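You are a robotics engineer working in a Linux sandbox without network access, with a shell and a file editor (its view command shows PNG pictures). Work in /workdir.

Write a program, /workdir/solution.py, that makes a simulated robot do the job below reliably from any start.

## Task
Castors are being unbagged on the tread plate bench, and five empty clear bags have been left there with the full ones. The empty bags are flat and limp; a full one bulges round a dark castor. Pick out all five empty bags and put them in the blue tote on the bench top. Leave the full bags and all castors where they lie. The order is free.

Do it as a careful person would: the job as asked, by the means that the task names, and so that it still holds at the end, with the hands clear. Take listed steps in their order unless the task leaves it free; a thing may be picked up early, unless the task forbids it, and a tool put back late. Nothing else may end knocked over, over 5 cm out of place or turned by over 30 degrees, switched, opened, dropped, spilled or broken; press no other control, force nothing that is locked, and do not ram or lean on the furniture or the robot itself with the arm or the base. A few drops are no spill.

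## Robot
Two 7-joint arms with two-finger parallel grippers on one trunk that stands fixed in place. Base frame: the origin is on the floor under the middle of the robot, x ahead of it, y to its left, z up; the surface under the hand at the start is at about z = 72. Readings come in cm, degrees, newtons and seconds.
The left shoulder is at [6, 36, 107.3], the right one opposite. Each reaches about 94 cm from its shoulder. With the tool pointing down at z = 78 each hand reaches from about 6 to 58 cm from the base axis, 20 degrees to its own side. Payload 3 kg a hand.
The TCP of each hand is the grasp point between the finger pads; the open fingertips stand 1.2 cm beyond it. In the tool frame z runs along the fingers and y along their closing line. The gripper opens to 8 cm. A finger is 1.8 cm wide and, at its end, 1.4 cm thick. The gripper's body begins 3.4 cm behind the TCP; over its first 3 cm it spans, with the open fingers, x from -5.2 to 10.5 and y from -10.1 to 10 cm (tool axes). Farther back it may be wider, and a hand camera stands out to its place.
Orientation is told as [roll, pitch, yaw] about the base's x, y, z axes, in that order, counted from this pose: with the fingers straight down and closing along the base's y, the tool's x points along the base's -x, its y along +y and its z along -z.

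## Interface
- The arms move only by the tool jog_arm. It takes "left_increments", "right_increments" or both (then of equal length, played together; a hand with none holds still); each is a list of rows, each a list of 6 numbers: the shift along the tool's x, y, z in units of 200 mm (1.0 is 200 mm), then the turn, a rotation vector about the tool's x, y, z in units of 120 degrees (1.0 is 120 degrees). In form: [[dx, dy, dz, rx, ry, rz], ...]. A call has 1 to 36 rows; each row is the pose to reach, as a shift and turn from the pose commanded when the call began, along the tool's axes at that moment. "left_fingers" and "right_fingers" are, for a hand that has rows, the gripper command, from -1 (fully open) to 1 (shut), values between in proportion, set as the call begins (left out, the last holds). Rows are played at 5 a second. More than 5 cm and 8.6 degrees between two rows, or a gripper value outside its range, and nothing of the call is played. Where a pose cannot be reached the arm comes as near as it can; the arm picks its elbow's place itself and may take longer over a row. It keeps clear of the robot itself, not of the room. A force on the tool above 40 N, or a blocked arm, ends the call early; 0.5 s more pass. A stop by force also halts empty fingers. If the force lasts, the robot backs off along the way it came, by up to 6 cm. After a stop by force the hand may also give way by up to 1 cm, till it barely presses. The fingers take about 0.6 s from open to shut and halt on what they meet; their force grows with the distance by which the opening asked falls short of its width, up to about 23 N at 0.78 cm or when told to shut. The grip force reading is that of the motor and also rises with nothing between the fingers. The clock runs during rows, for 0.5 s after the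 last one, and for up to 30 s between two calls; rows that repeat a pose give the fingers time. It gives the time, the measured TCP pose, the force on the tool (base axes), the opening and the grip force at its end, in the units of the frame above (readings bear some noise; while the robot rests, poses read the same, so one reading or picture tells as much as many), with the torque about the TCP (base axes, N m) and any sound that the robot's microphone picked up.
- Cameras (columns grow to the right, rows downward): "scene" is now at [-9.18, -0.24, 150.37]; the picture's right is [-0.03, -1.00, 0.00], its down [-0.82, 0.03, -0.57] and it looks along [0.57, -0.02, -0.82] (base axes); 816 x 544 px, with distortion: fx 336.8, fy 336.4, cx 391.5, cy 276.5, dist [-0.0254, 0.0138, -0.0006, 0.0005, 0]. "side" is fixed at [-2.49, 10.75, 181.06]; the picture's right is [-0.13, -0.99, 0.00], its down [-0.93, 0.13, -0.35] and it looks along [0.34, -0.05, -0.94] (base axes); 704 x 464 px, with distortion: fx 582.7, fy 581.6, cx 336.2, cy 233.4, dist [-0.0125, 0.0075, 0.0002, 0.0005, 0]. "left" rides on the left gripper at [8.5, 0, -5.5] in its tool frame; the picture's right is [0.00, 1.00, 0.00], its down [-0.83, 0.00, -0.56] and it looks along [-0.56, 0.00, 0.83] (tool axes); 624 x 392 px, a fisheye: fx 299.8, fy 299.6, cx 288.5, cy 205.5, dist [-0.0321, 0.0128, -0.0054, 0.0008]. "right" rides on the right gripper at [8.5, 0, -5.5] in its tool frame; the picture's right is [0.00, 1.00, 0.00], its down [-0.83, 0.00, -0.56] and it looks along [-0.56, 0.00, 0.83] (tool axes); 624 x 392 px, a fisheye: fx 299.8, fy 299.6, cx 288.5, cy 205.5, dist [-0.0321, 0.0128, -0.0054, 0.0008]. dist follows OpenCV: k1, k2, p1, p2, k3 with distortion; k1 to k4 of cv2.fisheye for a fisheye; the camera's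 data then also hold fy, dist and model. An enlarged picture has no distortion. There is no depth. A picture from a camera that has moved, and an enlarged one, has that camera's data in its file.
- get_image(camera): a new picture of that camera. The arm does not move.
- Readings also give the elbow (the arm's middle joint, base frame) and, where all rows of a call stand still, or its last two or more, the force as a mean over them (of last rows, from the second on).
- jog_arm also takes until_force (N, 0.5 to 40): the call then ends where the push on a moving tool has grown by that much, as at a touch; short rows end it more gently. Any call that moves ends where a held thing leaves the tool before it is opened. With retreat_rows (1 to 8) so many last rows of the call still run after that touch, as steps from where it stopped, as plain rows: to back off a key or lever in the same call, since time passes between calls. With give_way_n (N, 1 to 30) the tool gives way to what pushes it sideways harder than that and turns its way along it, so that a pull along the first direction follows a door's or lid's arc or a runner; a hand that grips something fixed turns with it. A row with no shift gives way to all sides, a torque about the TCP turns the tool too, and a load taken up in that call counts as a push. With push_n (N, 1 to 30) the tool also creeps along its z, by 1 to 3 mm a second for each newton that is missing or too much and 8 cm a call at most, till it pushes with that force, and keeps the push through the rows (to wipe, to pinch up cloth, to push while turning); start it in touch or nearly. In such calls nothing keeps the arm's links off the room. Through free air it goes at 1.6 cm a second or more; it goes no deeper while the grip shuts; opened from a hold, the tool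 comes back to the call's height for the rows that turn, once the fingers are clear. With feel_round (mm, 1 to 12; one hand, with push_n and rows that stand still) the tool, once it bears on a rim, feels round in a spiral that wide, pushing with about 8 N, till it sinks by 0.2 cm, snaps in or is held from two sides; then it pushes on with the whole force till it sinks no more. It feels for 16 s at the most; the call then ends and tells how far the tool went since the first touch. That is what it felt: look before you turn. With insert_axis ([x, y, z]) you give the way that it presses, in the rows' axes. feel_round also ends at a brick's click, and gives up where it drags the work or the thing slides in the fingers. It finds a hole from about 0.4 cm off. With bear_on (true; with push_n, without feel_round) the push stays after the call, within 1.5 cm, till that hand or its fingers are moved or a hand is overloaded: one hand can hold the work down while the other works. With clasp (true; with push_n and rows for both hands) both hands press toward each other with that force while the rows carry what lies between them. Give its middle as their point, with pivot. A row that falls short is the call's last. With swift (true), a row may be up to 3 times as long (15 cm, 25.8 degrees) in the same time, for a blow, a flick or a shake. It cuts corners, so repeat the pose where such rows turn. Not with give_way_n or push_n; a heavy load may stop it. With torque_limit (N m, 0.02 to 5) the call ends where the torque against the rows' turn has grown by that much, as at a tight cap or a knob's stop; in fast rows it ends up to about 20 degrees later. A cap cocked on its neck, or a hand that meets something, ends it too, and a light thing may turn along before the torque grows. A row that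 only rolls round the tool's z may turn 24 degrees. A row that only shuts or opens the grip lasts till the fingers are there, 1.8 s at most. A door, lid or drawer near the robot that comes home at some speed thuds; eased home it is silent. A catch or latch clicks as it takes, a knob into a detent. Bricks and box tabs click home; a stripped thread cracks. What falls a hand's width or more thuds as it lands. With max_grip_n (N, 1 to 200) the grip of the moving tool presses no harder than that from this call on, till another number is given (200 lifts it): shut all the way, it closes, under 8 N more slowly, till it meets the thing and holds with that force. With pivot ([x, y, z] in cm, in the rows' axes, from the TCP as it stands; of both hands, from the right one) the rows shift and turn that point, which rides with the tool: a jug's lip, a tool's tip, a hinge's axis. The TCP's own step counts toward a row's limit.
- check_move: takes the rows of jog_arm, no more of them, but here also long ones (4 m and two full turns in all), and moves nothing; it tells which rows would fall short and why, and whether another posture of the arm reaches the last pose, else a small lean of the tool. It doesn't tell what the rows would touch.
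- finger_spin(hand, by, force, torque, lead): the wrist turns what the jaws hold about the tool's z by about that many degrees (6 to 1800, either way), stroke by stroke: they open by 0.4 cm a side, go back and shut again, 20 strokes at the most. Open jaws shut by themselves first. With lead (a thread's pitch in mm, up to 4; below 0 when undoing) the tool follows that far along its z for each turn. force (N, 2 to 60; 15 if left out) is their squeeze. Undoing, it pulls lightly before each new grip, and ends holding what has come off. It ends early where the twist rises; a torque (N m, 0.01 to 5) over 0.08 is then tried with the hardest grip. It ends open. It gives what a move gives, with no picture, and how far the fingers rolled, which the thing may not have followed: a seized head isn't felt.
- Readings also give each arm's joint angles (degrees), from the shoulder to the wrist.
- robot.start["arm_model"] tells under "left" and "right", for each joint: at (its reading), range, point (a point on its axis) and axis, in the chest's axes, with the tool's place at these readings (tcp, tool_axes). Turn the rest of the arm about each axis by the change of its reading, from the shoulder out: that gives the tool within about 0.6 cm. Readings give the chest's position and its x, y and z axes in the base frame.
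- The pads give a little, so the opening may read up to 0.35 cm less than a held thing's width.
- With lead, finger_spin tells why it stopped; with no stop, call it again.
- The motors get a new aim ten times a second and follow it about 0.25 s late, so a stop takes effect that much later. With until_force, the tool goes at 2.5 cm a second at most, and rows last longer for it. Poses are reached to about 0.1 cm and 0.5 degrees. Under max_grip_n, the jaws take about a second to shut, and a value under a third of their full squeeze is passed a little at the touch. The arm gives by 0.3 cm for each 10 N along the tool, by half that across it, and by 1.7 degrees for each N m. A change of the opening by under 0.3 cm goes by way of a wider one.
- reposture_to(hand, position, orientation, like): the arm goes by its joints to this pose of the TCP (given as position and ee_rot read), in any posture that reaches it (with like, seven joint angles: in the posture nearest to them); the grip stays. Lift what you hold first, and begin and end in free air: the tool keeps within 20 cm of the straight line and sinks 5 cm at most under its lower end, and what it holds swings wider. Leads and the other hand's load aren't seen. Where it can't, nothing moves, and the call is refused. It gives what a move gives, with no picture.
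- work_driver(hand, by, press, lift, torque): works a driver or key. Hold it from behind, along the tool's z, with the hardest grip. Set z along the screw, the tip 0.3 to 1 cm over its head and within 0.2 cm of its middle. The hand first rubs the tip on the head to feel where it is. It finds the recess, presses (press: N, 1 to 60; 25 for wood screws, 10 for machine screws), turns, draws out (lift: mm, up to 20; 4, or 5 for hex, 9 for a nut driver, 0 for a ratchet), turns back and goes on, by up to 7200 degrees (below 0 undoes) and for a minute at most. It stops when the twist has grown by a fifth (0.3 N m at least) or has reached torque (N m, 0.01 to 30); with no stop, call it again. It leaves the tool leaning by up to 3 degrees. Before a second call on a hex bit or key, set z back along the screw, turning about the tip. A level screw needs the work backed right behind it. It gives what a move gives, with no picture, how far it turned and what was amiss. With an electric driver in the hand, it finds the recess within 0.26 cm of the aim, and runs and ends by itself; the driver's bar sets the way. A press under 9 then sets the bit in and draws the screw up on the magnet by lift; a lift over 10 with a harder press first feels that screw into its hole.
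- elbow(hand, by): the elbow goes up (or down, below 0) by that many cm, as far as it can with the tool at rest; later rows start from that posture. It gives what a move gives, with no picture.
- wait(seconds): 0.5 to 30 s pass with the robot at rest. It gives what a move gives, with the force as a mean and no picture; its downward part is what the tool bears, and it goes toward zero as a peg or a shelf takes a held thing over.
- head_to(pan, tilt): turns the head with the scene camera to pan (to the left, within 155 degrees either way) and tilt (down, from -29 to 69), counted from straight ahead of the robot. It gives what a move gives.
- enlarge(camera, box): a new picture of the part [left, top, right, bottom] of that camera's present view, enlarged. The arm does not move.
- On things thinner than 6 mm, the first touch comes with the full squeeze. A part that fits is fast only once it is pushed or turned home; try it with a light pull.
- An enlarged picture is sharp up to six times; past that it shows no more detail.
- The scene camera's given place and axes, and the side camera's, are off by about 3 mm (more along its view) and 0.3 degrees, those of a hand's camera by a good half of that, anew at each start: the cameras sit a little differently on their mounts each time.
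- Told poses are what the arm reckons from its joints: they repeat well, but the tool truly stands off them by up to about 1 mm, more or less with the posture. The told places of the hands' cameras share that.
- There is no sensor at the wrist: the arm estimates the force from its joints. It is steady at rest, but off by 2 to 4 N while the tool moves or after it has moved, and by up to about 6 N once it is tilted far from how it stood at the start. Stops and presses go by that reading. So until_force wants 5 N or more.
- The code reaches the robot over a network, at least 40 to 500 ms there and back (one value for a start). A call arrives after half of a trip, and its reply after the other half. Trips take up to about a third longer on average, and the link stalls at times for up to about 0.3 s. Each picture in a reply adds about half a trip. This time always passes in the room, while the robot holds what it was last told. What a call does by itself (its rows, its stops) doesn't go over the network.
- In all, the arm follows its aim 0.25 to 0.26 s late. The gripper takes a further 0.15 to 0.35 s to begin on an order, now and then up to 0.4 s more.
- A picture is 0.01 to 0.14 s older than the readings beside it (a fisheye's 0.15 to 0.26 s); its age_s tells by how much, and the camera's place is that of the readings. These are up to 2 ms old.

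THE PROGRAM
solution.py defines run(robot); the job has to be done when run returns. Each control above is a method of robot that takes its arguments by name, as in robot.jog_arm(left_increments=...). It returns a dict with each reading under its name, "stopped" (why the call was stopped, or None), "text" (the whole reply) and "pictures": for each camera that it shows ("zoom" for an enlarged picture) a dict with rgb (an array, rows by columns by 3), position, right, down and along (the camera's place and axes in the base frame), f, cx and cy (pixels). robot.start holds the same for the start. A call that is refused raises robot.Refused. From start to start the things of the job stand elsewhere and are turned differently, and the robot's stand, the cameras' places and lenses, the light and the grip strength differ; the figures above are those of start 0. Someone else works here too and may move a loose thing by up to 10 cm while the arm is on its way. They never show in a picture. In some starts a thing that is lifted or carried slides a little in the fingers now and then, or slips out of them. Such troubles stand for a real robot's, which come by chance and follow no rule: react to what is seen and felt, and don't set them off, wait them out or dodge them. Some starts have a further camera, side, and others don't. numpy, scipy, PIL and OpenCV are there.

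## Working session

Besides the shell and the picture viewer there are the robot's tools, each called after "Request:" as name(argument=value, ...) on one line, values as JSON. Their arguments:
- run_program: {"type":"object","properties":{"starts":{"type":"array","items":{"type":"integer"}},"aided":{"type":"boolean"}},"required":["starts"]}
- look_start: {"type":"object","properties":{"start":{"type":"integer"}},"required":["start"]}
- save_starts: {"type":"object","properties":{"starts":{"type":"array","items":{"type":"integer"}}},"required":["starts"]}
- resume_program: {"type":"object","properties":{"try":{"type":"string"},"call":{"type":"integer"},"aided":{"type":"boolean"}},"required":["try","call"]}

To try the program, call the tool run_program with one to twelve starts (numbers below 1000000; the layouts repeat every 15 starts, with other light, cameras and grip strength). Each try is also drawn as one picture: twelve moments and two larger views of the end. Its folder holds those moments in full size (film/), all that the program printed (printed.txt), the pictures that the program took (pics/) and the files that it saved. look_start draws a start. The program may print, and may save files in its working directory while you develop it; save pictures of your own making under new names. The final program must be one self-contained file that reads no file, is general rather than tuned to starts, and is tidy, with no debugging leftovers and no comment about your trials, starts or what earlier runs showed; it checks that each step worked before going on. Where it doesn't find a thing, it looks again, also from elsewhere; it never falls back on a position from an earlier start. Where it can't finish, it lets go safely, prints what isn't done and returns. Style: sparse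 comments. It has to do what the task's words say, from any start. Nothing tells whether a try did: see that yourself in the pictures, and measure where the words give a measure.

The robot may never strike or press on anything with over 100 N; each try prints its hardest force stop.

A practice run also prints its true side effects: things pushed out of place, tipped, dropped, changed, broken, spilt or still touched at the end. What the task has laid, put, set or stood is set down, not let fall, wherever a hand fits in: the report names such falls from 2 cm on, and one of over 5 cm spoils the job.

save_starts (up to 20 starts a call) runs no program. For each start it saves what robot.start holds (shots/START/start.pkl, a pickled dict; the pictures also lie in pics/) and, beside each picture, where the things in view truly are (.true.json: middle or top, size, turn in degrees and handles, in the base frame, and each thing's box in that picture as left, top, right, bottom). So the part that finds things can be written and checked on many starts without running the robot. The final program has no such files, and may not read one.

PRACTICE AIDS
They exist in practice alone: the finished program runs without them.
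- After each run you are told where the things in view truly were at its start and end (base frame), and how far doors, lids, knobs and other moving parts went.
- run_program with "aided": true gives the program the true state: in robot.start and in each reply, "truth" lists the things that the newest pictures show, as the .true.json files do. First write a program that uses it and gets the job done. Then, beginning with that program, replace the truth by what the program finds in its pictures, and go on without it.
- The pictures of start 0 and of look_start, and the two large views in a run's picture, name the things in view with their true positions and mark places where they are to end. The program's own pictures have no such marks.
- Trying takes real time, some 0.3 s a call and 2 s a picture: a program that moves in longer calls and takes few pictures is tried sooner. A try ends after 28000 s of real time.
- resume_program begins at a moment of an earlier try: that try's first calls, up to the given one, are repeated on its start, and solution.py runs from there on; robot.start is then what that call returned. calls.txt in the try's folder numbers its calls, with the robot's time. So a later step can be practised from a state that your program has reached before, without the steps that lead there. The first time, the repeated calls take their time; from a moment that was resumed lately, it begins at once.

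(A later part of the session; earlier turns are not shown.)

Request:
run_program(starts=[0,9,10,5,6], aided=true)

```text
start 0: the program ran to its end; ended at 309 s after 165 calls; force stops 0; side effects: none; picture: runs/014_start0/film.png
truly, at the start (base frame, cm): leftmost empty polythene bag of the heap middle [36.3, 11.8, 73.0]; blue tote middle [48.8, 38.0, 78.0], turned -90.0 degrees; empty polythene bag middle [26.6, -0.3, 72.9]; empty polythene bag middle [36.5, -13.8, 73.0]; empty polythene bag middle [26.7, -25.7, 72.9]; frontmost empty polythene bag of the heap middle [37.3, -33.7, 73.1]; castor out of the front-row bag second from the ri middle [53.3, -30.2, 74.5], turned -89.0 degrees; front-row full polythene bag second from the right middle [52.3, -30.6, 74.0]; castor fork middle [51.4, -30.8, 74.0], turned to -2.6 degrees (shut 0.0, open 360.0); full polythene bag middle [52.1, -18.9, 74.0]; bagged castor middle [56.5, -18.8, 74.5], turned -95.0 degrees; castor fork middle [54.5, -19.2, 74.0], turned to -2.2 degrees (shut 0.0, open 360.0); castor wheel middle [49.6, -31.7, 73.6], turned to -0.4 degrees (shut 0.0, open 360.0); castor wheel middle [52.6, -19.9, 73.6], turned to -0.0 degrees (shut 0.0, open 360.0); full polythene bag middle [51.3, -41.8, 74.0]; bagged castor middle [50.0, -42.2, 74.5], turned 90.0 degrees
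truly, at the end (base frame, cm): leftmost empty polythene bag of the heap middle [37.9, 29.6, 74.3]; blue tote middle [48.8, 38.0, 78.0], turned -90.0 degrees; empty polythene bag middle [60.2, 36.5, 73.5]; empty polythene bag middle [43.3, 38.2, 73.5]; empty polythene bag middle [54.1, 42.5, 73.6]; frontmost empty polythene bag of the heap middle [48.6, 33.7, 74.2]; full polythene bag middle [65.8, -43.7, 74.2]; bagged castor middle [70.2, -43.1, 74.5], turned -89.0 degrees; castor fork middle [68.3, -43.7, 74.0], turned to -2.1 degrees (shut 0.0, open 360.0); castor wheel middle [66.5, -44.6, 73.6], turned to -0.0 degrees (shut 0.0, open 360.0); full polythene bag middle [51.3, -41.8, 74.0]; castor wheel middle [53.8, -40.8, 73.6], turned to -0.1 degrees (shut 0.0, open 360.0); castor fork middle [51.9, -41.7, 74.0], turned to -1.5 degrees (shut 0.0, open 360.0); castor out of the second-row bag second from the r middle [70.7, -32.1, 74.5], turned -93.0 degrees; castor fork middle [68.7, -32.5, 74.0], turned to -2.1 degrees (shut 0.0, open 360.0); castor wheel middle [66.8, -33.3, 73.6], turned to -0.3 degrees (shut 0.0, open 360.0)
truly, parts that move: castor fork turns from 0 (shut) to 360 (open) degrees: -2.6 at the start, -2.6 to -2.6 on the way, -2.6 at the end; castor fork turns from 0 (shut) to 360 (open) degrees: -2.2 at the start, -2.2 to -2.2 on the way, -2.2 at the end; castor wheel turns from 0 (shut) to 360 (open) degrees: -0.4 at the start, -0.4 to -0.4 on the way, -0.4 at the end; castor wheel turns from 0 (shut) to 360 (open) degrees: -0 at the start, -0 to -0 on the way, -0 at the end; castor fork turns from 0 (shut) to 360 (open) degrees: -1.9 at the start, -1.9 to -1.9 on the way, -1.9 at the end; castor wheel turns from 0 (shut) to 360 (open)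 degrees: -0.1 at the start, -0.1 to -0.1 on the way, -0.1 at the end; castor fork turns from 0 (shut) to 360 (open) degrees: -1.6 at the start, -1.6 to -1.6 on the way, -1.6 at the end; castor wheel turns from 0 (shut) to 360 (open) degrees: -0.1 at the start, -0.1 to -0.1 on the way, -0.1 at the end

start 9: the program ran to its end; ended at 244 s after 131 calls; force stops 0; side effects: none; picture: runs/014_start9/film.png
truly, at the start (base frame, cm): leftmost empty polythene bag of the heap middle [36.3, 51.8, 73.0]; blue tote middle [35.7, 80.2, 78.0], turned 84.0 degrees; empty polythene bag middle [26.6, 39.7, 72.9]; empty polythene bag middle [36.5, 26.2, 73.0]; empty polythene bag middle [26.7, 14.4, 72.9]; frontmost empty polythene bag of the heap middle [37.3, 6.3, 73.1]; full polythene bag middle [51.3, -1.8, 74.0]; bagged castor middle [50.0, -2.2, 74.5], turned 90.0 degrees; castor fork middle [52.0, -1.7, 74.0], turned to -1.5 degrees (shut 0.0, open 360.0); castor wheel middle [53.8, -0.8, 73.6], turned to -0.1 degrees (shut 0.0, open 360.0); castor out of the front-row bag second from the ri middle [53.3, 9.8, 74.5], turned -89.0 degrees; full polythene bag middle [65.8, -3.6, 74.2]; front-row full polythene bag second from the right middle [52.3, 9.4, 74.0]; castor fork middle [51.4, 9.3, 74.0], turned to -2.6 degrees (shut 0.0, open 360.0); castor fork middle [68.3, -3.7, 74.0], turned to -2.1 degrees (shut 0.0, open 360.0); castor wheel middle [66.5, -4.6, 73.6], turned to -0.0 degrees (shut 0.0, open 360.0)
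truly, at the end (base frame, cm): leftmost empty polythene bag of the heap middle [43.8, 56.1, 72.9]; blue tote middle [35.7, 80.2, 78.0], turned 84.0 degrees; empty polythene bag middle [34.0, 81.1, 74.0]; empty polythene bag middle [42.5, 59.0, 74.1]; empty polythene bag middle [29.7, 86.0, 73.5]; frontmost empty polythene bag of the heap middle [40.4, 80.8, 73.5]; bare castor middle [61.9, -32.3, 74.5], turned -100.0 degrees; bare castor fork middle [59.9, -32.5, 74.0], turned to -0.6 degrees (shut 0.0, open 360.0); bare castor wheel middle [58.0, -33.0, 73.6], turned to -0.0 degrees (shut 0.0, open 360.0); left open welder spool spindle middle [48.0, -57.3, 75.7], turned to -0.0 degrees (shut 0.0, open 360.0)
truly, parts that move: castor fork turns from 0 (shut) to 360 (open) degrees: -1.5 at the start, -1.5 to -1.5 on the way, -1.5 at the end; castor wheel turns from 0 (shut) to 360 (open) degrees: -0.1 at the start, -0.1 to -0.1 on the way, -0.1 at the end; castor fork turns from 0 (shut) to 360 (open) degrees: -2.6 at the start, -2.6 to -2.6 on the way, -2.6 at the end; castor fork turns from 0 (shut) to 360 (open) degrees: -2.1 at the start, -2.1 to -2.1 on the way, -2.1 at the end; castor wheel turns from 0 (shut) to 360 (open) degrees: -0 at the start, -0 to -0 on the way, -0 at the end; castor fork turns from 0 (shut) to 360 (open) degrees: -1.6 at the start, -1.6 to -1.6 on the way, -1.6 at the end; castor wheel turns from 0 (shut) to 360 (open) degrees: -0.1 at the start, -0.1 to -0.1 on the way, -0.1 at the end; castor fork turns from 0 (shut) to 360 (open) degrees: -1.2 at the start, -1.2 to -1.2 on the way, -1.2 at the end

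start 10: the program ran to its end; ended at 291 s after 152 calls; force stops 0; side effects: none; picture: runs/014_start10/film.png
truly, at the start (base frame, cm): leftmost empty polythene bag of the heap middle [81.3, -28.2, 73.0]; blue tote middle [78.5, -2.0, 78.0], turned -90.0 degrees; empty polythene bag middle [71.6, -40.3, 72.9]; empty polythene bag middle [81.5, -53.8, 73.0]; empty polythene bag middle [71.7, -65.7, 72.9]; frontmost empty polythene bag of the heap middle [82.3, -73.7, 73.1]
truly, at the end (base frame, cm): leftmost empty polythene bag of the heap middle [87.2, 5.3, 73.6]; blue tote middle [78.5, -2.0, 78.0], turned -90.0 degrees; empty polythene bag middle [77.6, 7.6, 73.4]; empty polythene bag middle [79.1, -28.0, 73.4]; empty polythene bag middle [77.2, 3.4, 73.8]; frontmost empty polythene bag of the heap middle [80.4, 1.3, 74.5]
truly, parts that move: castor wheel turns from 0 (shut) to 360 (open) degrees: -0.1 at the start, -0.1 to -0.1 on the way, -0.1 at the end; castor fork turns from 0 (shut) to 360 (open) degrees: -1.6 at the start, -1.6 to -1.6 on the way, -1.6 at the end; castor fork turns from 0 (shut) to 360 (open) degrees: -1.2 at the start, -1.2 to -1.2 on the way, -1.2 at the end; castor wheel turns from 0 (shut) to 360 (open) degrees: -0 at the start, -0 to -0 on the way, -0 at the end; tool drawer slides from 0 (shut) to 340 (open) mm: 0 at the start, 0 to 0 on the way, 0 at the end; castor wheel turns from 0 (shut) to 360 (open) degrees: -0.4 at the start, -0.4 to -0.4 on the way, -0.4 at the end; castor wheel turns from 0 (shut) to 360 (open) degrees: -0.1 at the start, -0.1 to -0.1 on the way, -0.1 at the end; castor fork turns from 0 (shut) to 360 (open) degrees: -1.6 at the start, -1.6 to -1.6 on the way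, -1.6 at the end

start 5: the program ran to its end; ended at 293 s after 133 calls; force stops 0; side effects: none; picture: runs/014_start5/film.png
truly, at the start (base frame, cm): leftmost empty polythene bag of the heap middle [41.3, -3.2, 73.0]; blue tote middle [37.9, 23.0, 78.0], turned -90.0 degrees; empty polythene bag middle [31.6, -15.3, 72.9]; empty polythene bag middle [41.5, -28.8, 73.0]; empty polythene bag middle [31.7, -40.6, 72.9]; frontmost empty polythene bag of the heap middle [42.3, -48.7, 73.1]; front left full polythene bag of the heap middle [58.0, -6.7, 74.1]; castor wheel middle [57.0, -7.2, 73.6], turned to -0.1 degrees (shut 0.0, open 360.0); castor fork middle [57.8, -9.1, 74.0], turned to -1.6 degrees (shut 0.0, open 360.0); castor out of the front left bag of the heap middle [58.1, -11.0, 74.5], turned 176.0 degrees
truly, at the end (base frame, cm): leftmost empty polythene bag of the heap middle [26.9, 27.1, 73.4]; blue tote middle [37.9, 23.0, 78.0], turned -90.0 degrees; empty polythene bag middle [36.5, 27.6, 73.3]; empty polythene bag middle [28.2, 25.2, 74.7]; empty polythene bag middle [51.0, 27.5, 73.7]; frontmost empty polythene bag of the heap middle [42.7, 27.9, 74.4]
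truly, parts that move: castor wheel turns from 0 (shut) to 360 (open) degrees: -0.1 at the start, -0.1 to -0.1 on the way, -0.1 at the end; castor fork turns from 0 (shut) to 360 (open) degrees: -1.6 at the start, -1.6 to -1.6 on the way, -1.6 at the end; castor wheel turns from 0 (shut) to 360 (open) degrees: -0.1 at the start, -0.1 to -0.1 on the way, -0.1 at the end; castor fork turns from 0 (shut) to 360 (open) degrees: -1.6 at the start, -1.6 to -1.6 on the way, -1.6 at the end; castor fork turns from 0 (shut) to 360 (open) degrees: -1.2 at the start, -1.2 to -1.2 on the way, -1.2 at the end; castor wheel turns from 0 (shut) to 360 (open) degrees: -0 at the start, -0 to -0 on the way, -0 at the end; tool drawer slides from 0 (shut) to 340 (open) mm: 0 at the start, 0 to 0 on the way, 0 at the end; castor wheel turns from 0 (shut) to 360 (open) degrees: -0.4 at the start, -0.4 to -0.4 on the way, -0.4 at the end

start 6: the program ran to its end; ended at 265 s after 140 calls; force stops 0; side effects: none; picture: runs/014_start6/film.png
truly, at the start (base frame, cm): leftmost empty polythene bag of the heap middle [36.3, 61.8, 73.0]; blue tote middle [47.0, 91.4, 78.0], turned 92.0 degrees; empty polythene bag middle [26.6, 49.7, 72.9]; empty polythene bag middle [36.5, 36.2, 73.0]; empty polythene bag middle [26.7, 24.3, 72.9]; frontmost empty polythene bag of the heap middle [37.3, 16.3, 73.1]; bagged castor middle [51.0, 45.5, 74.5], turned -5.0 degrees; full polythene bag middle [51.4, 43.9, 74.0]; castor fork middle [51.3, 43.5, 74.0], turned to -1.2 degrees (shut 0.0, open 360.0); castor wheel middle [52.1, 41.6, 73.6], turned to -0.0 degrees (shut 0.0, open 360.0); castor out of the front left bag of the heap middle [53.1, 54.0, 74.5], turned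 176.0 degrees; bagged castor middle [50.0, 7.8, 74.5], turned 90.0 degrees; full polythene bag middle [51.3, 8.2, 74.0]; castor fork middle [52.8, 55.9, 74.0], turned to -1.6 degrees (shut 0.0, open 360.0); castor fork middle [52.0, 8.3, 74.0], turned to -1.5 degrees (shut 0.0, open 360.0); front left full polythene bag of the heap middle [53.1, 58.3, 74.1]
truly, at the end (base frame, cm): leftmost empty polythene bag of the heap middle [37.3, 96.7, 73.6]; blue tote middle [47.0, 91.4, 78.0], turned 92.0 degrees; empty polythene bag middle [43.4, 100.7, 73.8]; empty polythene bag middle [57.6, 96.5, 73.8]; empty polythene bag middle [45.9, 97.3, 75.0]; frontmost empty polythene bag of the heap middle [53.3, 94.8, 74.7]; left open welder voltage knob middle [20.9, -60.3, 78.5], turned to 0.0 degrees (shut 0.0, open 270.0)
truly, parts that move: castor fork turns from 0 (shut) to 360 (open) degrees: -1.2 at the start, -1.2 to -1.2 on the way, -1.2 at the end; castor wheel turns from 0 (shut) to 360 (open) degrees: -0 at the start, -0.1 to -0 on the way, -0.1 at the end; castor fork turns from 0 (shut) to 360 (open) degrees: -1.6 at the start, -1.6 to -1.6 on the way, -1.6 at the end; castor fork turns from 0 (shut) to 360 (open) degrees: -1.5 at the start, -1.5 to -1.5 on the way, -1.5 at the end; castor wheel turns from 0 (shut) to 360 (open) degrees: -0 at the start, -0 to -0 on the way, -0 at the end; castor wheel turns from 0 (shut) to 360 (open) degrees: -0.1 at the start, -0.1 to -0.1 on the way, -0.1 at the end; tool drawer slides from 0 (shut) to 340 (open) mm: 0 at the start, 0 to 0 on the way, 0 at the end; castor fork turns from 0 (shut) to 360 (open) degrees: -1.9 at the start, -1.9 to -1.9 on the way, -1.9 at the end
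```

```bash
cd /workdir; for s in 9 10; do echo == $s; grep "TESTDROP\|^# search\|^# fetch\|^# pinch.*False\|^# inspect.*None\|Not done\|All five\|No empty\|Stopped\|passed its" runs/014_start$s/printed.txt | sed 's/ ang-\?[0-9]*//g; s/^ *//' | cut -c1-110 | head -24; done; for s in 5 6; do echo == $s; grep "TESTSH\|^# follow\|^# fetch.*False" runs/014_start$s/printed.txt | sed 's/# follow_tote ..V, V.. ->//; s/\([0-9]\.[0-9]\)[0-9]*/\1/g' | cut -c1-60 | tr '\n' ' '; done; grep -h "Not done\|All five\|No empty" runs/014_start0/printed.txt
```

```text
== 9
TESTDROP 2.5 [43.5 61.9 95.  68.4 -2.2] 0.0
# fetch [Bag(36.2,25.3 a141 s0.049 t1.07 f0.90 h0.00 P)] -> False 
# fetch [Bag(26.9,14.7 a139 s0.033 t1.08 f0.86 h0.00 P)] -> True 
# fetch [Bag(37.7,6.9 a132 s0.065 t1.06 f0.94 h0.00 P)] -> True 
TESTDROP 30 [37.7 54.3 95.  57.5 -7.7] 0.0
# fetch [Bag(38.2,52.9 a98 s0.013 t1.08 f0.75 h0.25)] -> False 
# fetch [Bag(29.3,36.3 a50 s0.016 t1.08 f0.68 h0.32)] -> True 
# search [] -> False 
No empty bag is left on the bench, but 2 slipped out over the tote instead of being set down.
== 10
TESTDROP 3 [ 78.  -19.9  95.   31.8   0.2] 0.0
# fetch [Bag(80.6,-27.9 a132 s0.051 t1.08 f1.00 h0.00 P)] -> False 
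# fetch [Bag(70.8,-40.2 a143 s0.032 t1.08 f1.00 h0.00 P)] -> True 
# fetch [Bag(78.4,-20.1 a98 s0.112 t1.09 f0.68 h0.32 H P)] -> True 
TESTDROP 12 [ 78.8 -28.9  95.   55.8   9.1] 0.0
# fetch [Bag(80.9,-54.2 a127 s0.063 t1.06 f0.85 h0.00 P)] -> False 
# fetch [Bag(71.3,-65.3 a146 s0.046 t1.08 f0.85 h0.00 P)] -> True 
# fetch [Bag(82.4,-73.4 a136 s0.050 t1.07 f0.84 h0.12 P)] -> True 
# search [] -> False 
No empty bag is left on the bench, but 1 slipped out over the tote instead of being set down.
== 5
TESTSHIFT [37.7 33.0 -0.6     ]  False [37.5, 23.5, 0.0]  True [37.7, 23.5, 0.6] TESTSHIFT [44.7 16.5 15.6     ]  False [38.0, 23.0, -0.6]  True [37.7, 23.0, -0.6] TESTSHIFT [ 27.7  23.0 -10.6     ]  False [38.0, 23.3, -0.6]  True [38.0, 23.0, 0.0] TESTSHIFT [37.9 13.0  0.        ] # fetch [Bag(31.5,-40.7 a132 ang70 s0.0 t1.0 f0.8 h0.0 P)] - TESTSHIFT [ 44.9  20.0 -20.        ]  False [37.7, 23.3, 0.6]  True [38.0, 23.3, 1.2] TESTSHIFT [37.9 33.2  1.2      ]  False [38.0, 23.3, -0.6]  True [37.7, 23.3, 1.2] == 6
TESTSHIFT [ 46.6 101.9   1.2      ]  False [47.1, 91.9, 2.5]  True [46.9, 91.4, 1.9] TESTSHIFT [53.8 84.4 16.8     ] # fetch [Bag(36.4,36.2 a132 ang75 s0.0 t1.0 f0.8 h0.0 P)] -> TESTSHIFT [43.8 84.4  6.8     ]  False [43.9, 91.9, 5.6]  False [46.9, 91.4, 2.5]  True [46.9, 91.4, 1.2] TESTSHIFT [46.8 81.4  1.2      ]  False [46.9, 91.7, 1.2]  True [47.9, 91.7, 1.2] TESTSHIFT [ 54.8  98.6 -18.7      ]  False [46.9, 91.2, 1.2]  True [47.9, 91.4, 0.0] TESTSHIFT [ 47.8 101.4   0.        ]  False [47.1, 91.2, 1.2]  True [47.6, 91.9, -0.6] No empty bag is left on the bench, but 1 slipped out over the tote instead of being set down.
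```

```bash
cd /workdir; cat dev/build.sh; cat dev/p0.py dev/p1.py
```

```text
cd /workdir; cat dev/p0.py dev/p1.py dev/p2.py dev/p3.py > solution.py
for f in "$@"; do cat dev/$f.py >> solution.py; done
python3 -c "import ast;ast.parse(open('solution.py').read())"; wc -l solution.py; date
"""Puts the five empty bags from the bench into the blue tote.

Lengths are in cm and angles in degrees, in the base frame. A pose is
[x, y, z, yaw, lean]; the lean tips the fingers away from the hand camera.
"""
from dataclasses import dataclass, replace
from itertools import product

import cv2
import numpy as np
from scipy import ndimage
from scipy.spatial.transform import Rotation

BAG_COUNT = 5
BENCH_Z = 72.0
FILM_Z = BENCH_Z + 1.3
RIM_Z = BENCH_Z + 12.0
CREEP_Z = BENCH_Z + 2.2
SET_DOWN_Z = BENCH_Z + 2.8
GUARD_Z = RIM_Z + 3.0
TRAVEL_Z = RIM_Z + 11.0
SURVEY_Z = BENCH_Z + 42.0

TOTE_RIM = np.array([20.0, 15.0])
TOTE_FOOT = np.array([18.5, 13.5])
TOTE_WALL = 2.4

SIDES = {"left": 1, "right": -1}
DOWN = np.diag([-1.0, 1.0, -1.0])
WRIST_BACK, WRIST_ASIDE = 20.7, 8.8
OPEN_GAP = 8.0
FILM_GAP = (0.04, 1.0)
FOLD_GAP = 0.1
TOUCH_FORCE = 6.0
FIRM_GRIP, ANY_GRIP = 12, 200
PINCHES = ((5.5, 0), (5.5, 5), (7.0, 5), (4.5, 8), (8.0, 8))  # opening and push, attempt by attempt
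MAX_ROUNDS = 40

CELL = 0.25
MAP_CORNER = np.array([5.0, -125.0])
MAP_SHAPE = (440, 1000)
CASTOR_SHADE = 0.095


class Stuck(Exception):
    """A step could not be done."""


def wrap(angle, period=360):
    return (angle + period / 2) % period - period / 2


def heading(angle):
    return np.stack([np.cos(np.radians(angle)), np.sin(np.radians(angle))], -1)


def distance(a, b):
    """Distance as seen from above."""
    return np.linalg.norm(np.asarray(a)[..., :2] - np.asarray(b)[..., :2], axis=-1)


def excess(value):
    return np.maximum(value, 0)


def combine(*choices):
    return np.array(list(product(*choices)), float)


def tool_axes(poses):
    poses = np.asarray(poses, float)
    angles = np.stack([-poses[..., 4], poses[..., 3]], -1)
    return Rotation.from_euler("yz", angles, degrees=True).as_matrix() @ DOWN


def backed(poses, z):
    """The poses moved along the fingers to the height z."""
    poses = np.array(poses, float)
    along = tool_axes(poses)[..., 2]
    poses[..., :3] += along * ((z - poses[..., 2]) / along[..., 2])[..., None]
    return poses


HAND_HULL = np.vstack([
    combine((-3.2, 3.2), np.linspace(-10.2, 10.2, 9), (-3.4, -8, -12)),
    combine((-5.2,), (-6, 0, 6), (-3.4, -8, -12)),
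    combine((5.5, 8, 10.7), (-2.5, 2.5), (-3.4, -8)),
    combine((-5, 5), (-5, 5), (-16,)),
    combine((9, 14), (-5, 5), (-15,)),
])


def hand_hull(poses):
    """Points on the gripper's body, its camera and the wrist, for each pose."""
    return poses[:, None, :3] + HAND_HULL @ tool_axes(poses).transpose(0, 2, 1)


def map_points(z, stride=1):
    x, y = (MAP_CORNER[k] + CELL * np.arange(0, MAP_SHAPE[k], stride) for k in (0, 1))
    return np.stack(np.broadcast_arrays(x[:, None], y[None, :], z), -1)


def map_value(layer, at):
    index = np.round((np.asarray(at)[..., :2] - MAP_CORNER) / CELL).astype(int)
    index = np.clip(index, 0, np.array(MAP_SHAPE) - 1)
    return layer[index[..., 0], index[..., 1]]


def map_polygon(corners, stride=1):
    mask = np.zeros(np.array(MAP_SHAPE) // stride, np.uint8)
    index = np.round((corners - MAP_CORNER)[:, ::-1] / (CELL * stride) * 16).astype(np.int32)
    return cv2.fillConvexPoly(mask, cv2.convexHull(index), 1, shift=4) > 0


def morph(layer, operation, width):
    size = int(width / CELL) | 1
    disc = cv2.getStructuringElement(cv2.MORPH_ELLIPSE, (size, size))
    return cv2.morphologyEx(layer.astype(np.float32), operation, disc).astype(layer.dtype)


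def inset(mask):
    """How far each cell lies inside the mask."""
    return cv2.distanceTransform(mask.astype(np.uint8), cv2.DIST_L2, 5) * CELL


def project(picture, points):
    """Pixel columns and rows of the points, and which of them are in the picture."""
    way = points - picture["position"]
    x, y, z = way @ picture["right"], way @ picture["down"], way @ picture["along"]
    aside = np.hypot(x, y) + 1e-9
    angle = np.arctan2(aside, z)
    k = picture.get("dist", np.zeros(5))
    if picture.get("model") == "fisheye":
        scale = angle * np.polyval([k[3], k[2], k[1], k[0], 1], angle ** 2) / aside
        a, b = x * scale, y * scale
    else:
        a, b = x / np.maximum(z, 1), y / np.maximum(z, 1)
        r2 = np.minimum(a * a + b * b, 4)
        scale = np.polyval([k[4], k[1], k[0], 1], r2)
        a, b = (a * scale + 2 * k[2] * a * b + k[3] * (r2 + 2 * a * a),
                b * scale + 2 * k[3] * a * b + k[2] * (r2 + 2 * b * b))
    u = picture["f"] * a + picture["cx"]
    v = picture.get("fy", picture["f"]) * b + picture["cy"]
    height, width = picture["rgb"].shape[:2]
    return u, v, (angle < 1.06) & (u > 1) & (u < width - 2) & (v > 1) & (v < height - 2)


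@dataclass(eq=False)
class Bag:
    centre: np.ndarray
    angle: float        # of the long side
    area: float
    depth: np.ndarray   # map of the distance from its edge
    shade: float        # contrast of its darkest broad patch
    tint: float
    contrast: float     # its brightness against the bench around it
    free: float         # share of the outline that borders on bare bench
    hidden: float       # share of the outline that is out of view
    strayed: bool = False

    def is_film(self):
        # Paper is smaller than a flat bag and lacks its bluish tint.
        return self.contrast > 1.6 and (0.96 if self.area > 112 else 1.052) < self.tint < 1.2

    def is_whole(self):
        return self.area > 90 and self.hidden < 0.35

    def may_be_empty(self):
        apart = self.free > 0.3 and self.free + self.hidden > 0.55
        crumpled = self.strayed and self.area < 105 and self.free + self.hidden > 0.75
        return (self.is_film() and 40 < self.area < 230 and (apart or self.strayed)
                and self.shade < (2 if crumpled else 1.2) * CASTOR_SHADE)

    def likely_empty(self):
        return self.may_be_empty() and self.shade < 0.65 * CASTOR_SHADE and self.free + self.hidden > 0.88

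    def looks_empty(self):
        flat = self.is_whole() and self.shade < CASTOR_SHADE and self.free > 0.58
        return self.may_be_empty() and (flat or self.strayed)

    def plainly_empty(self):
        return self.looks_empty() and (self.strayed or (self.area > 105 and self.free > 0.78))


class View:
    """A picture laid onto the bench map, with the robot and the tote left out."""

    def __init__(self, picture, spheres):
        self.picture, self.spheres = picture, spheres
        self.eye = np.asarray(picture["position"])
        self.rgb, self.seen = self.laid_on(FILM_Z)
        red, _, blue = cv2.split(cv2.GaussianBlur(self.rgb, (0, 0), 1))
        pale = self.seen & (blue > 0.98 * red) & (blue < 1.55 * red)
        # The opening takes away the glints on the film and on the tread.
        self.matt = cv2.GaussianBlur(morph(self.rgb[..., 0], cv2.MORPH_OPEN, 1.0), (0, 0), 0.8)
        brightest = np.sort(self.matt * pale, axis=None)[-int(150 / CELL ** 2)]
        self.film_level = 0.64 * max(brightest, 135)
        film = ndimage.binary_fill_holes(pale & (self.matt > self.film_level))
        self.film = morph(film & (self.matt > 0.8 * self.film_level), cv2.MORPH_OPEN, 1.5) & self.seen

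    def laid_on(self, z):
        points = map_points(z)
        u, v, seen = project(self.picture, points)
        rgb = cv2.remap(self.picture["rgb"].astype(np.float32), u.astype(np.float32),
                        v.astype(np.float32), cv2.INTER_LINEAR)
        rays = points[2::4, 2::4] - self.eye
        rays /= np.linalg.norm(rays, axis=-1, keepdims=True)
        ways = self.spheres[:, :3] - self.eye
        grazing = np.sqrt(excess((ways ** 2).sum(1) - self.spheres[:, 3] ** 2))
        clear = (rays @ ways.T < grazing).all(-1) & (rays[..., 2] < -0.38)
        return rgb, seen & clear.repeat(4, 0).repeat(4, 1)

    def tote_votes(self):
        """At the rim's height: 1 for blue, -1 for background, 0 for pale or unseen."""
        rgb, seen = self.laid_on(RIM_Z)
        red, green, blue = cv2.split(cv2.GaussianBlur(rgb, (0, 0), 1))
        is_blue = (blue > 1.55 * red) & (blue > 1.3 * green) & (blue > red + 25)
        return (seen * np.where(is_blue, 1, -1 * (red < self.film_level)))[::2, ::2]

    def leave_out(self, tote):
        self.seen &= ~map_polygon(tote.shadow(self.eye, FILM_Z))
        self.film &= self.seen

    def bare(self):
        return morph(self.seen & (self.matt < 0.85 * self.film_level), cv2.MORPH_OPEN, 4.0)

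    def shows_gone(self, bag):
        return (self.seen & ~self.film)[bag.depth > bag.depth.max() / 3].mean() > 0.4

    def bags(self, film):
        """Splits a mask of film into bag-sized pieces and measures them."""
        depth = inset(film)
        peaks, seeds = cv2.GaussianBlur(depth, (0, 0), 1.2 / CELL), []
        while peaks.max() > 1.7 and len(seeds) < 80:
            row, column = np.unravel_index(peaks.argmax(), MAP_SHAPE)
            cv2.circle(peaks, (int(column), int(row)), int(max(8, depth[row, column]) / CELL), 0, -1)
            seeds.append((row, column))
        owner = np.zeros(MAP_SHAPE, int)
        for number, seed in enumerate(seeds, 1):
            owner[seed] = number
        away, nearest = ndimage.distance_transform_edt(owner == 0, return_indices=True)
        owner = owner[tuple(nearest)] * (away * CELL < 10.5)
        patch = ndimage.label(film)[0]
        pieces = {}
        for seed in (seed for seed in seeds if 1.7 < depth[seed] < 8):
            piece = (owner == owner[seed]) & (patch == patch[seed])
            # Two small neighbours are the halves of one bag.
            half = next((other for other in pieces if patch[other] == patch[seed] and distance(other, seed) * CELL < 11
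                         and (pieces[other] | piece).sum() * CELL ** 2 < 170), seed)
            pieces[half] = piece | pieces.get(half, False)
        return [self.measure(piece) for piece in pieces.values()]

    def measure(self, piece):
        cells = np.argwhere(piece)
        box = tuple(slice(max(low - 12, 0), high + 12) for low, high in zip(cells.min(0), cells.max(0)))
        depth = inset(piece)
        inner, matt, rgb, seen = depth[box], self.matt[box], self.rgb[box], self.seen[box]
        ring = abs(inset(~piece[box]) - 1.5) < 0.5
        bench = ring & seen & (matt < self.film_level)
        # A castor is a dark patch wider than any crease.
        patch = np.percentile(morph(matt, cv2.MORPH_CLOSE, 2.0)[inner >= min(1.5, inner.max())], 8)
        shade = 1 - patch / np.percentile(matt[inner >= min(0.8, inner.max())], 90)
        own, around = (np.median(rgb[where], axis=0) + 1
                       for where in (piece[box], bench if bench.any() else piece[box]))
        _, (length, width), angle = cv2.minAreaRect(cells.astype(np.float32))
        return Bag(centre=MAP_CORNER + CELL * cells.mean(0), angle=angle + 90 * (width > length),
                   area=len(cells) * CELL ** 2, depth=depth, shade=shade,
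                   tint=own[1] / own[0] * around[0] / around[1], contrast=own[0] / around[0],
                   free=bench.sum() / ring.sum(), hidden=1 - seen[ring].mean())


class Tote:
    CORNERS = combine((-1, 1), (-1, 1))

    def __init__(self, place):
        self.place = np.array(place, float)
        self.centre, self.angle = self.place[:2], self.place[2]
        self.axes = heading(self.angle + np.array([0, 90]))

    def local(self, points):
        return (np.asarray(points)[..., :2] - self.centre) @ self.axes.T

    def world(self, local):
        return self.centre + local @ self.axes

    def outside(self, points):
        """Distance beyond the rim's outer edge; negative within it."""
        return (abs(self.local(points)) - TOTE_RIM).max(-1)

    def clearance(self, points):
        beside = abs(self.outside(points) + TOTE_WALL / 2) - TOTE_WALL / 2
        return np.maximum(beside, points[..., 2] - RIM_Z)

    def shadow(self, eye, z):
        """The corners of rim and foot, cast from a camera onto the height z."""
        return np.vstack([eye[:2] + (self.world(self.CORNERS * half) - eye[:2]) * (eye[2] - z) / (eye[2] - level)
                          for half, level in ((TOTE_RIM, RIM_Z), (TOTE_FOOT, BENCH_Z))])

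    def support(self, votes):
        """The blue area less the background area that this tote would cover."""
        return sum(layer[map_polygon(self.shadow(eye, RIM_Z), 2)].sum() for eye, layer in votes) * (2 * CELL) ** 2

    def refitted(self, votes, turns):
        def merit(place):
            return Tote(place).support(votes) - np.abs(place - self.place) @ (1.0, 1.0, 0.3)

        shifts = range(-12, 13, 4)
        best = max(self.place + combine(shifts, shifts, turns), key=merit)
        for step in (2, 2, 1, 1, 0.5, 0.5, 0.25):
            best = max(best + step * combine((0, -1, 1), (0, -1, 1), (0, -2.5, 2.5)), key=merit)
        return Tote(best)


def find_tote(views):
    """The best fit of the tote's shape to a blue patch in these views, or None."""
    votes = [(view.eye, view.tote_votes()) for view in views]
    fits = []
    for _, layer in votes:
        _, _, stats, middles = cv2.connectedComponentsWithStats((layer > 0).astype(np.uint8))
        for area, middle in zip(stats[1:, cv2.CC_STAT_AREA], middles[1:]):
            if area * (2 * CELL) ** 2 > 300:
                guess = Tote([*(MAP_CORNER + 2 * CELL * middle[::-1]), 0])
                fits.append(guess.refitted(votes, range(-90, 90, 15)).refitted(votes, [0]))
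    best = max(fits, key=lambda tote: tote.support(votes), default=None)
    return best if best and max(best.support([vote]) for vote in votes) > 600 else None
```

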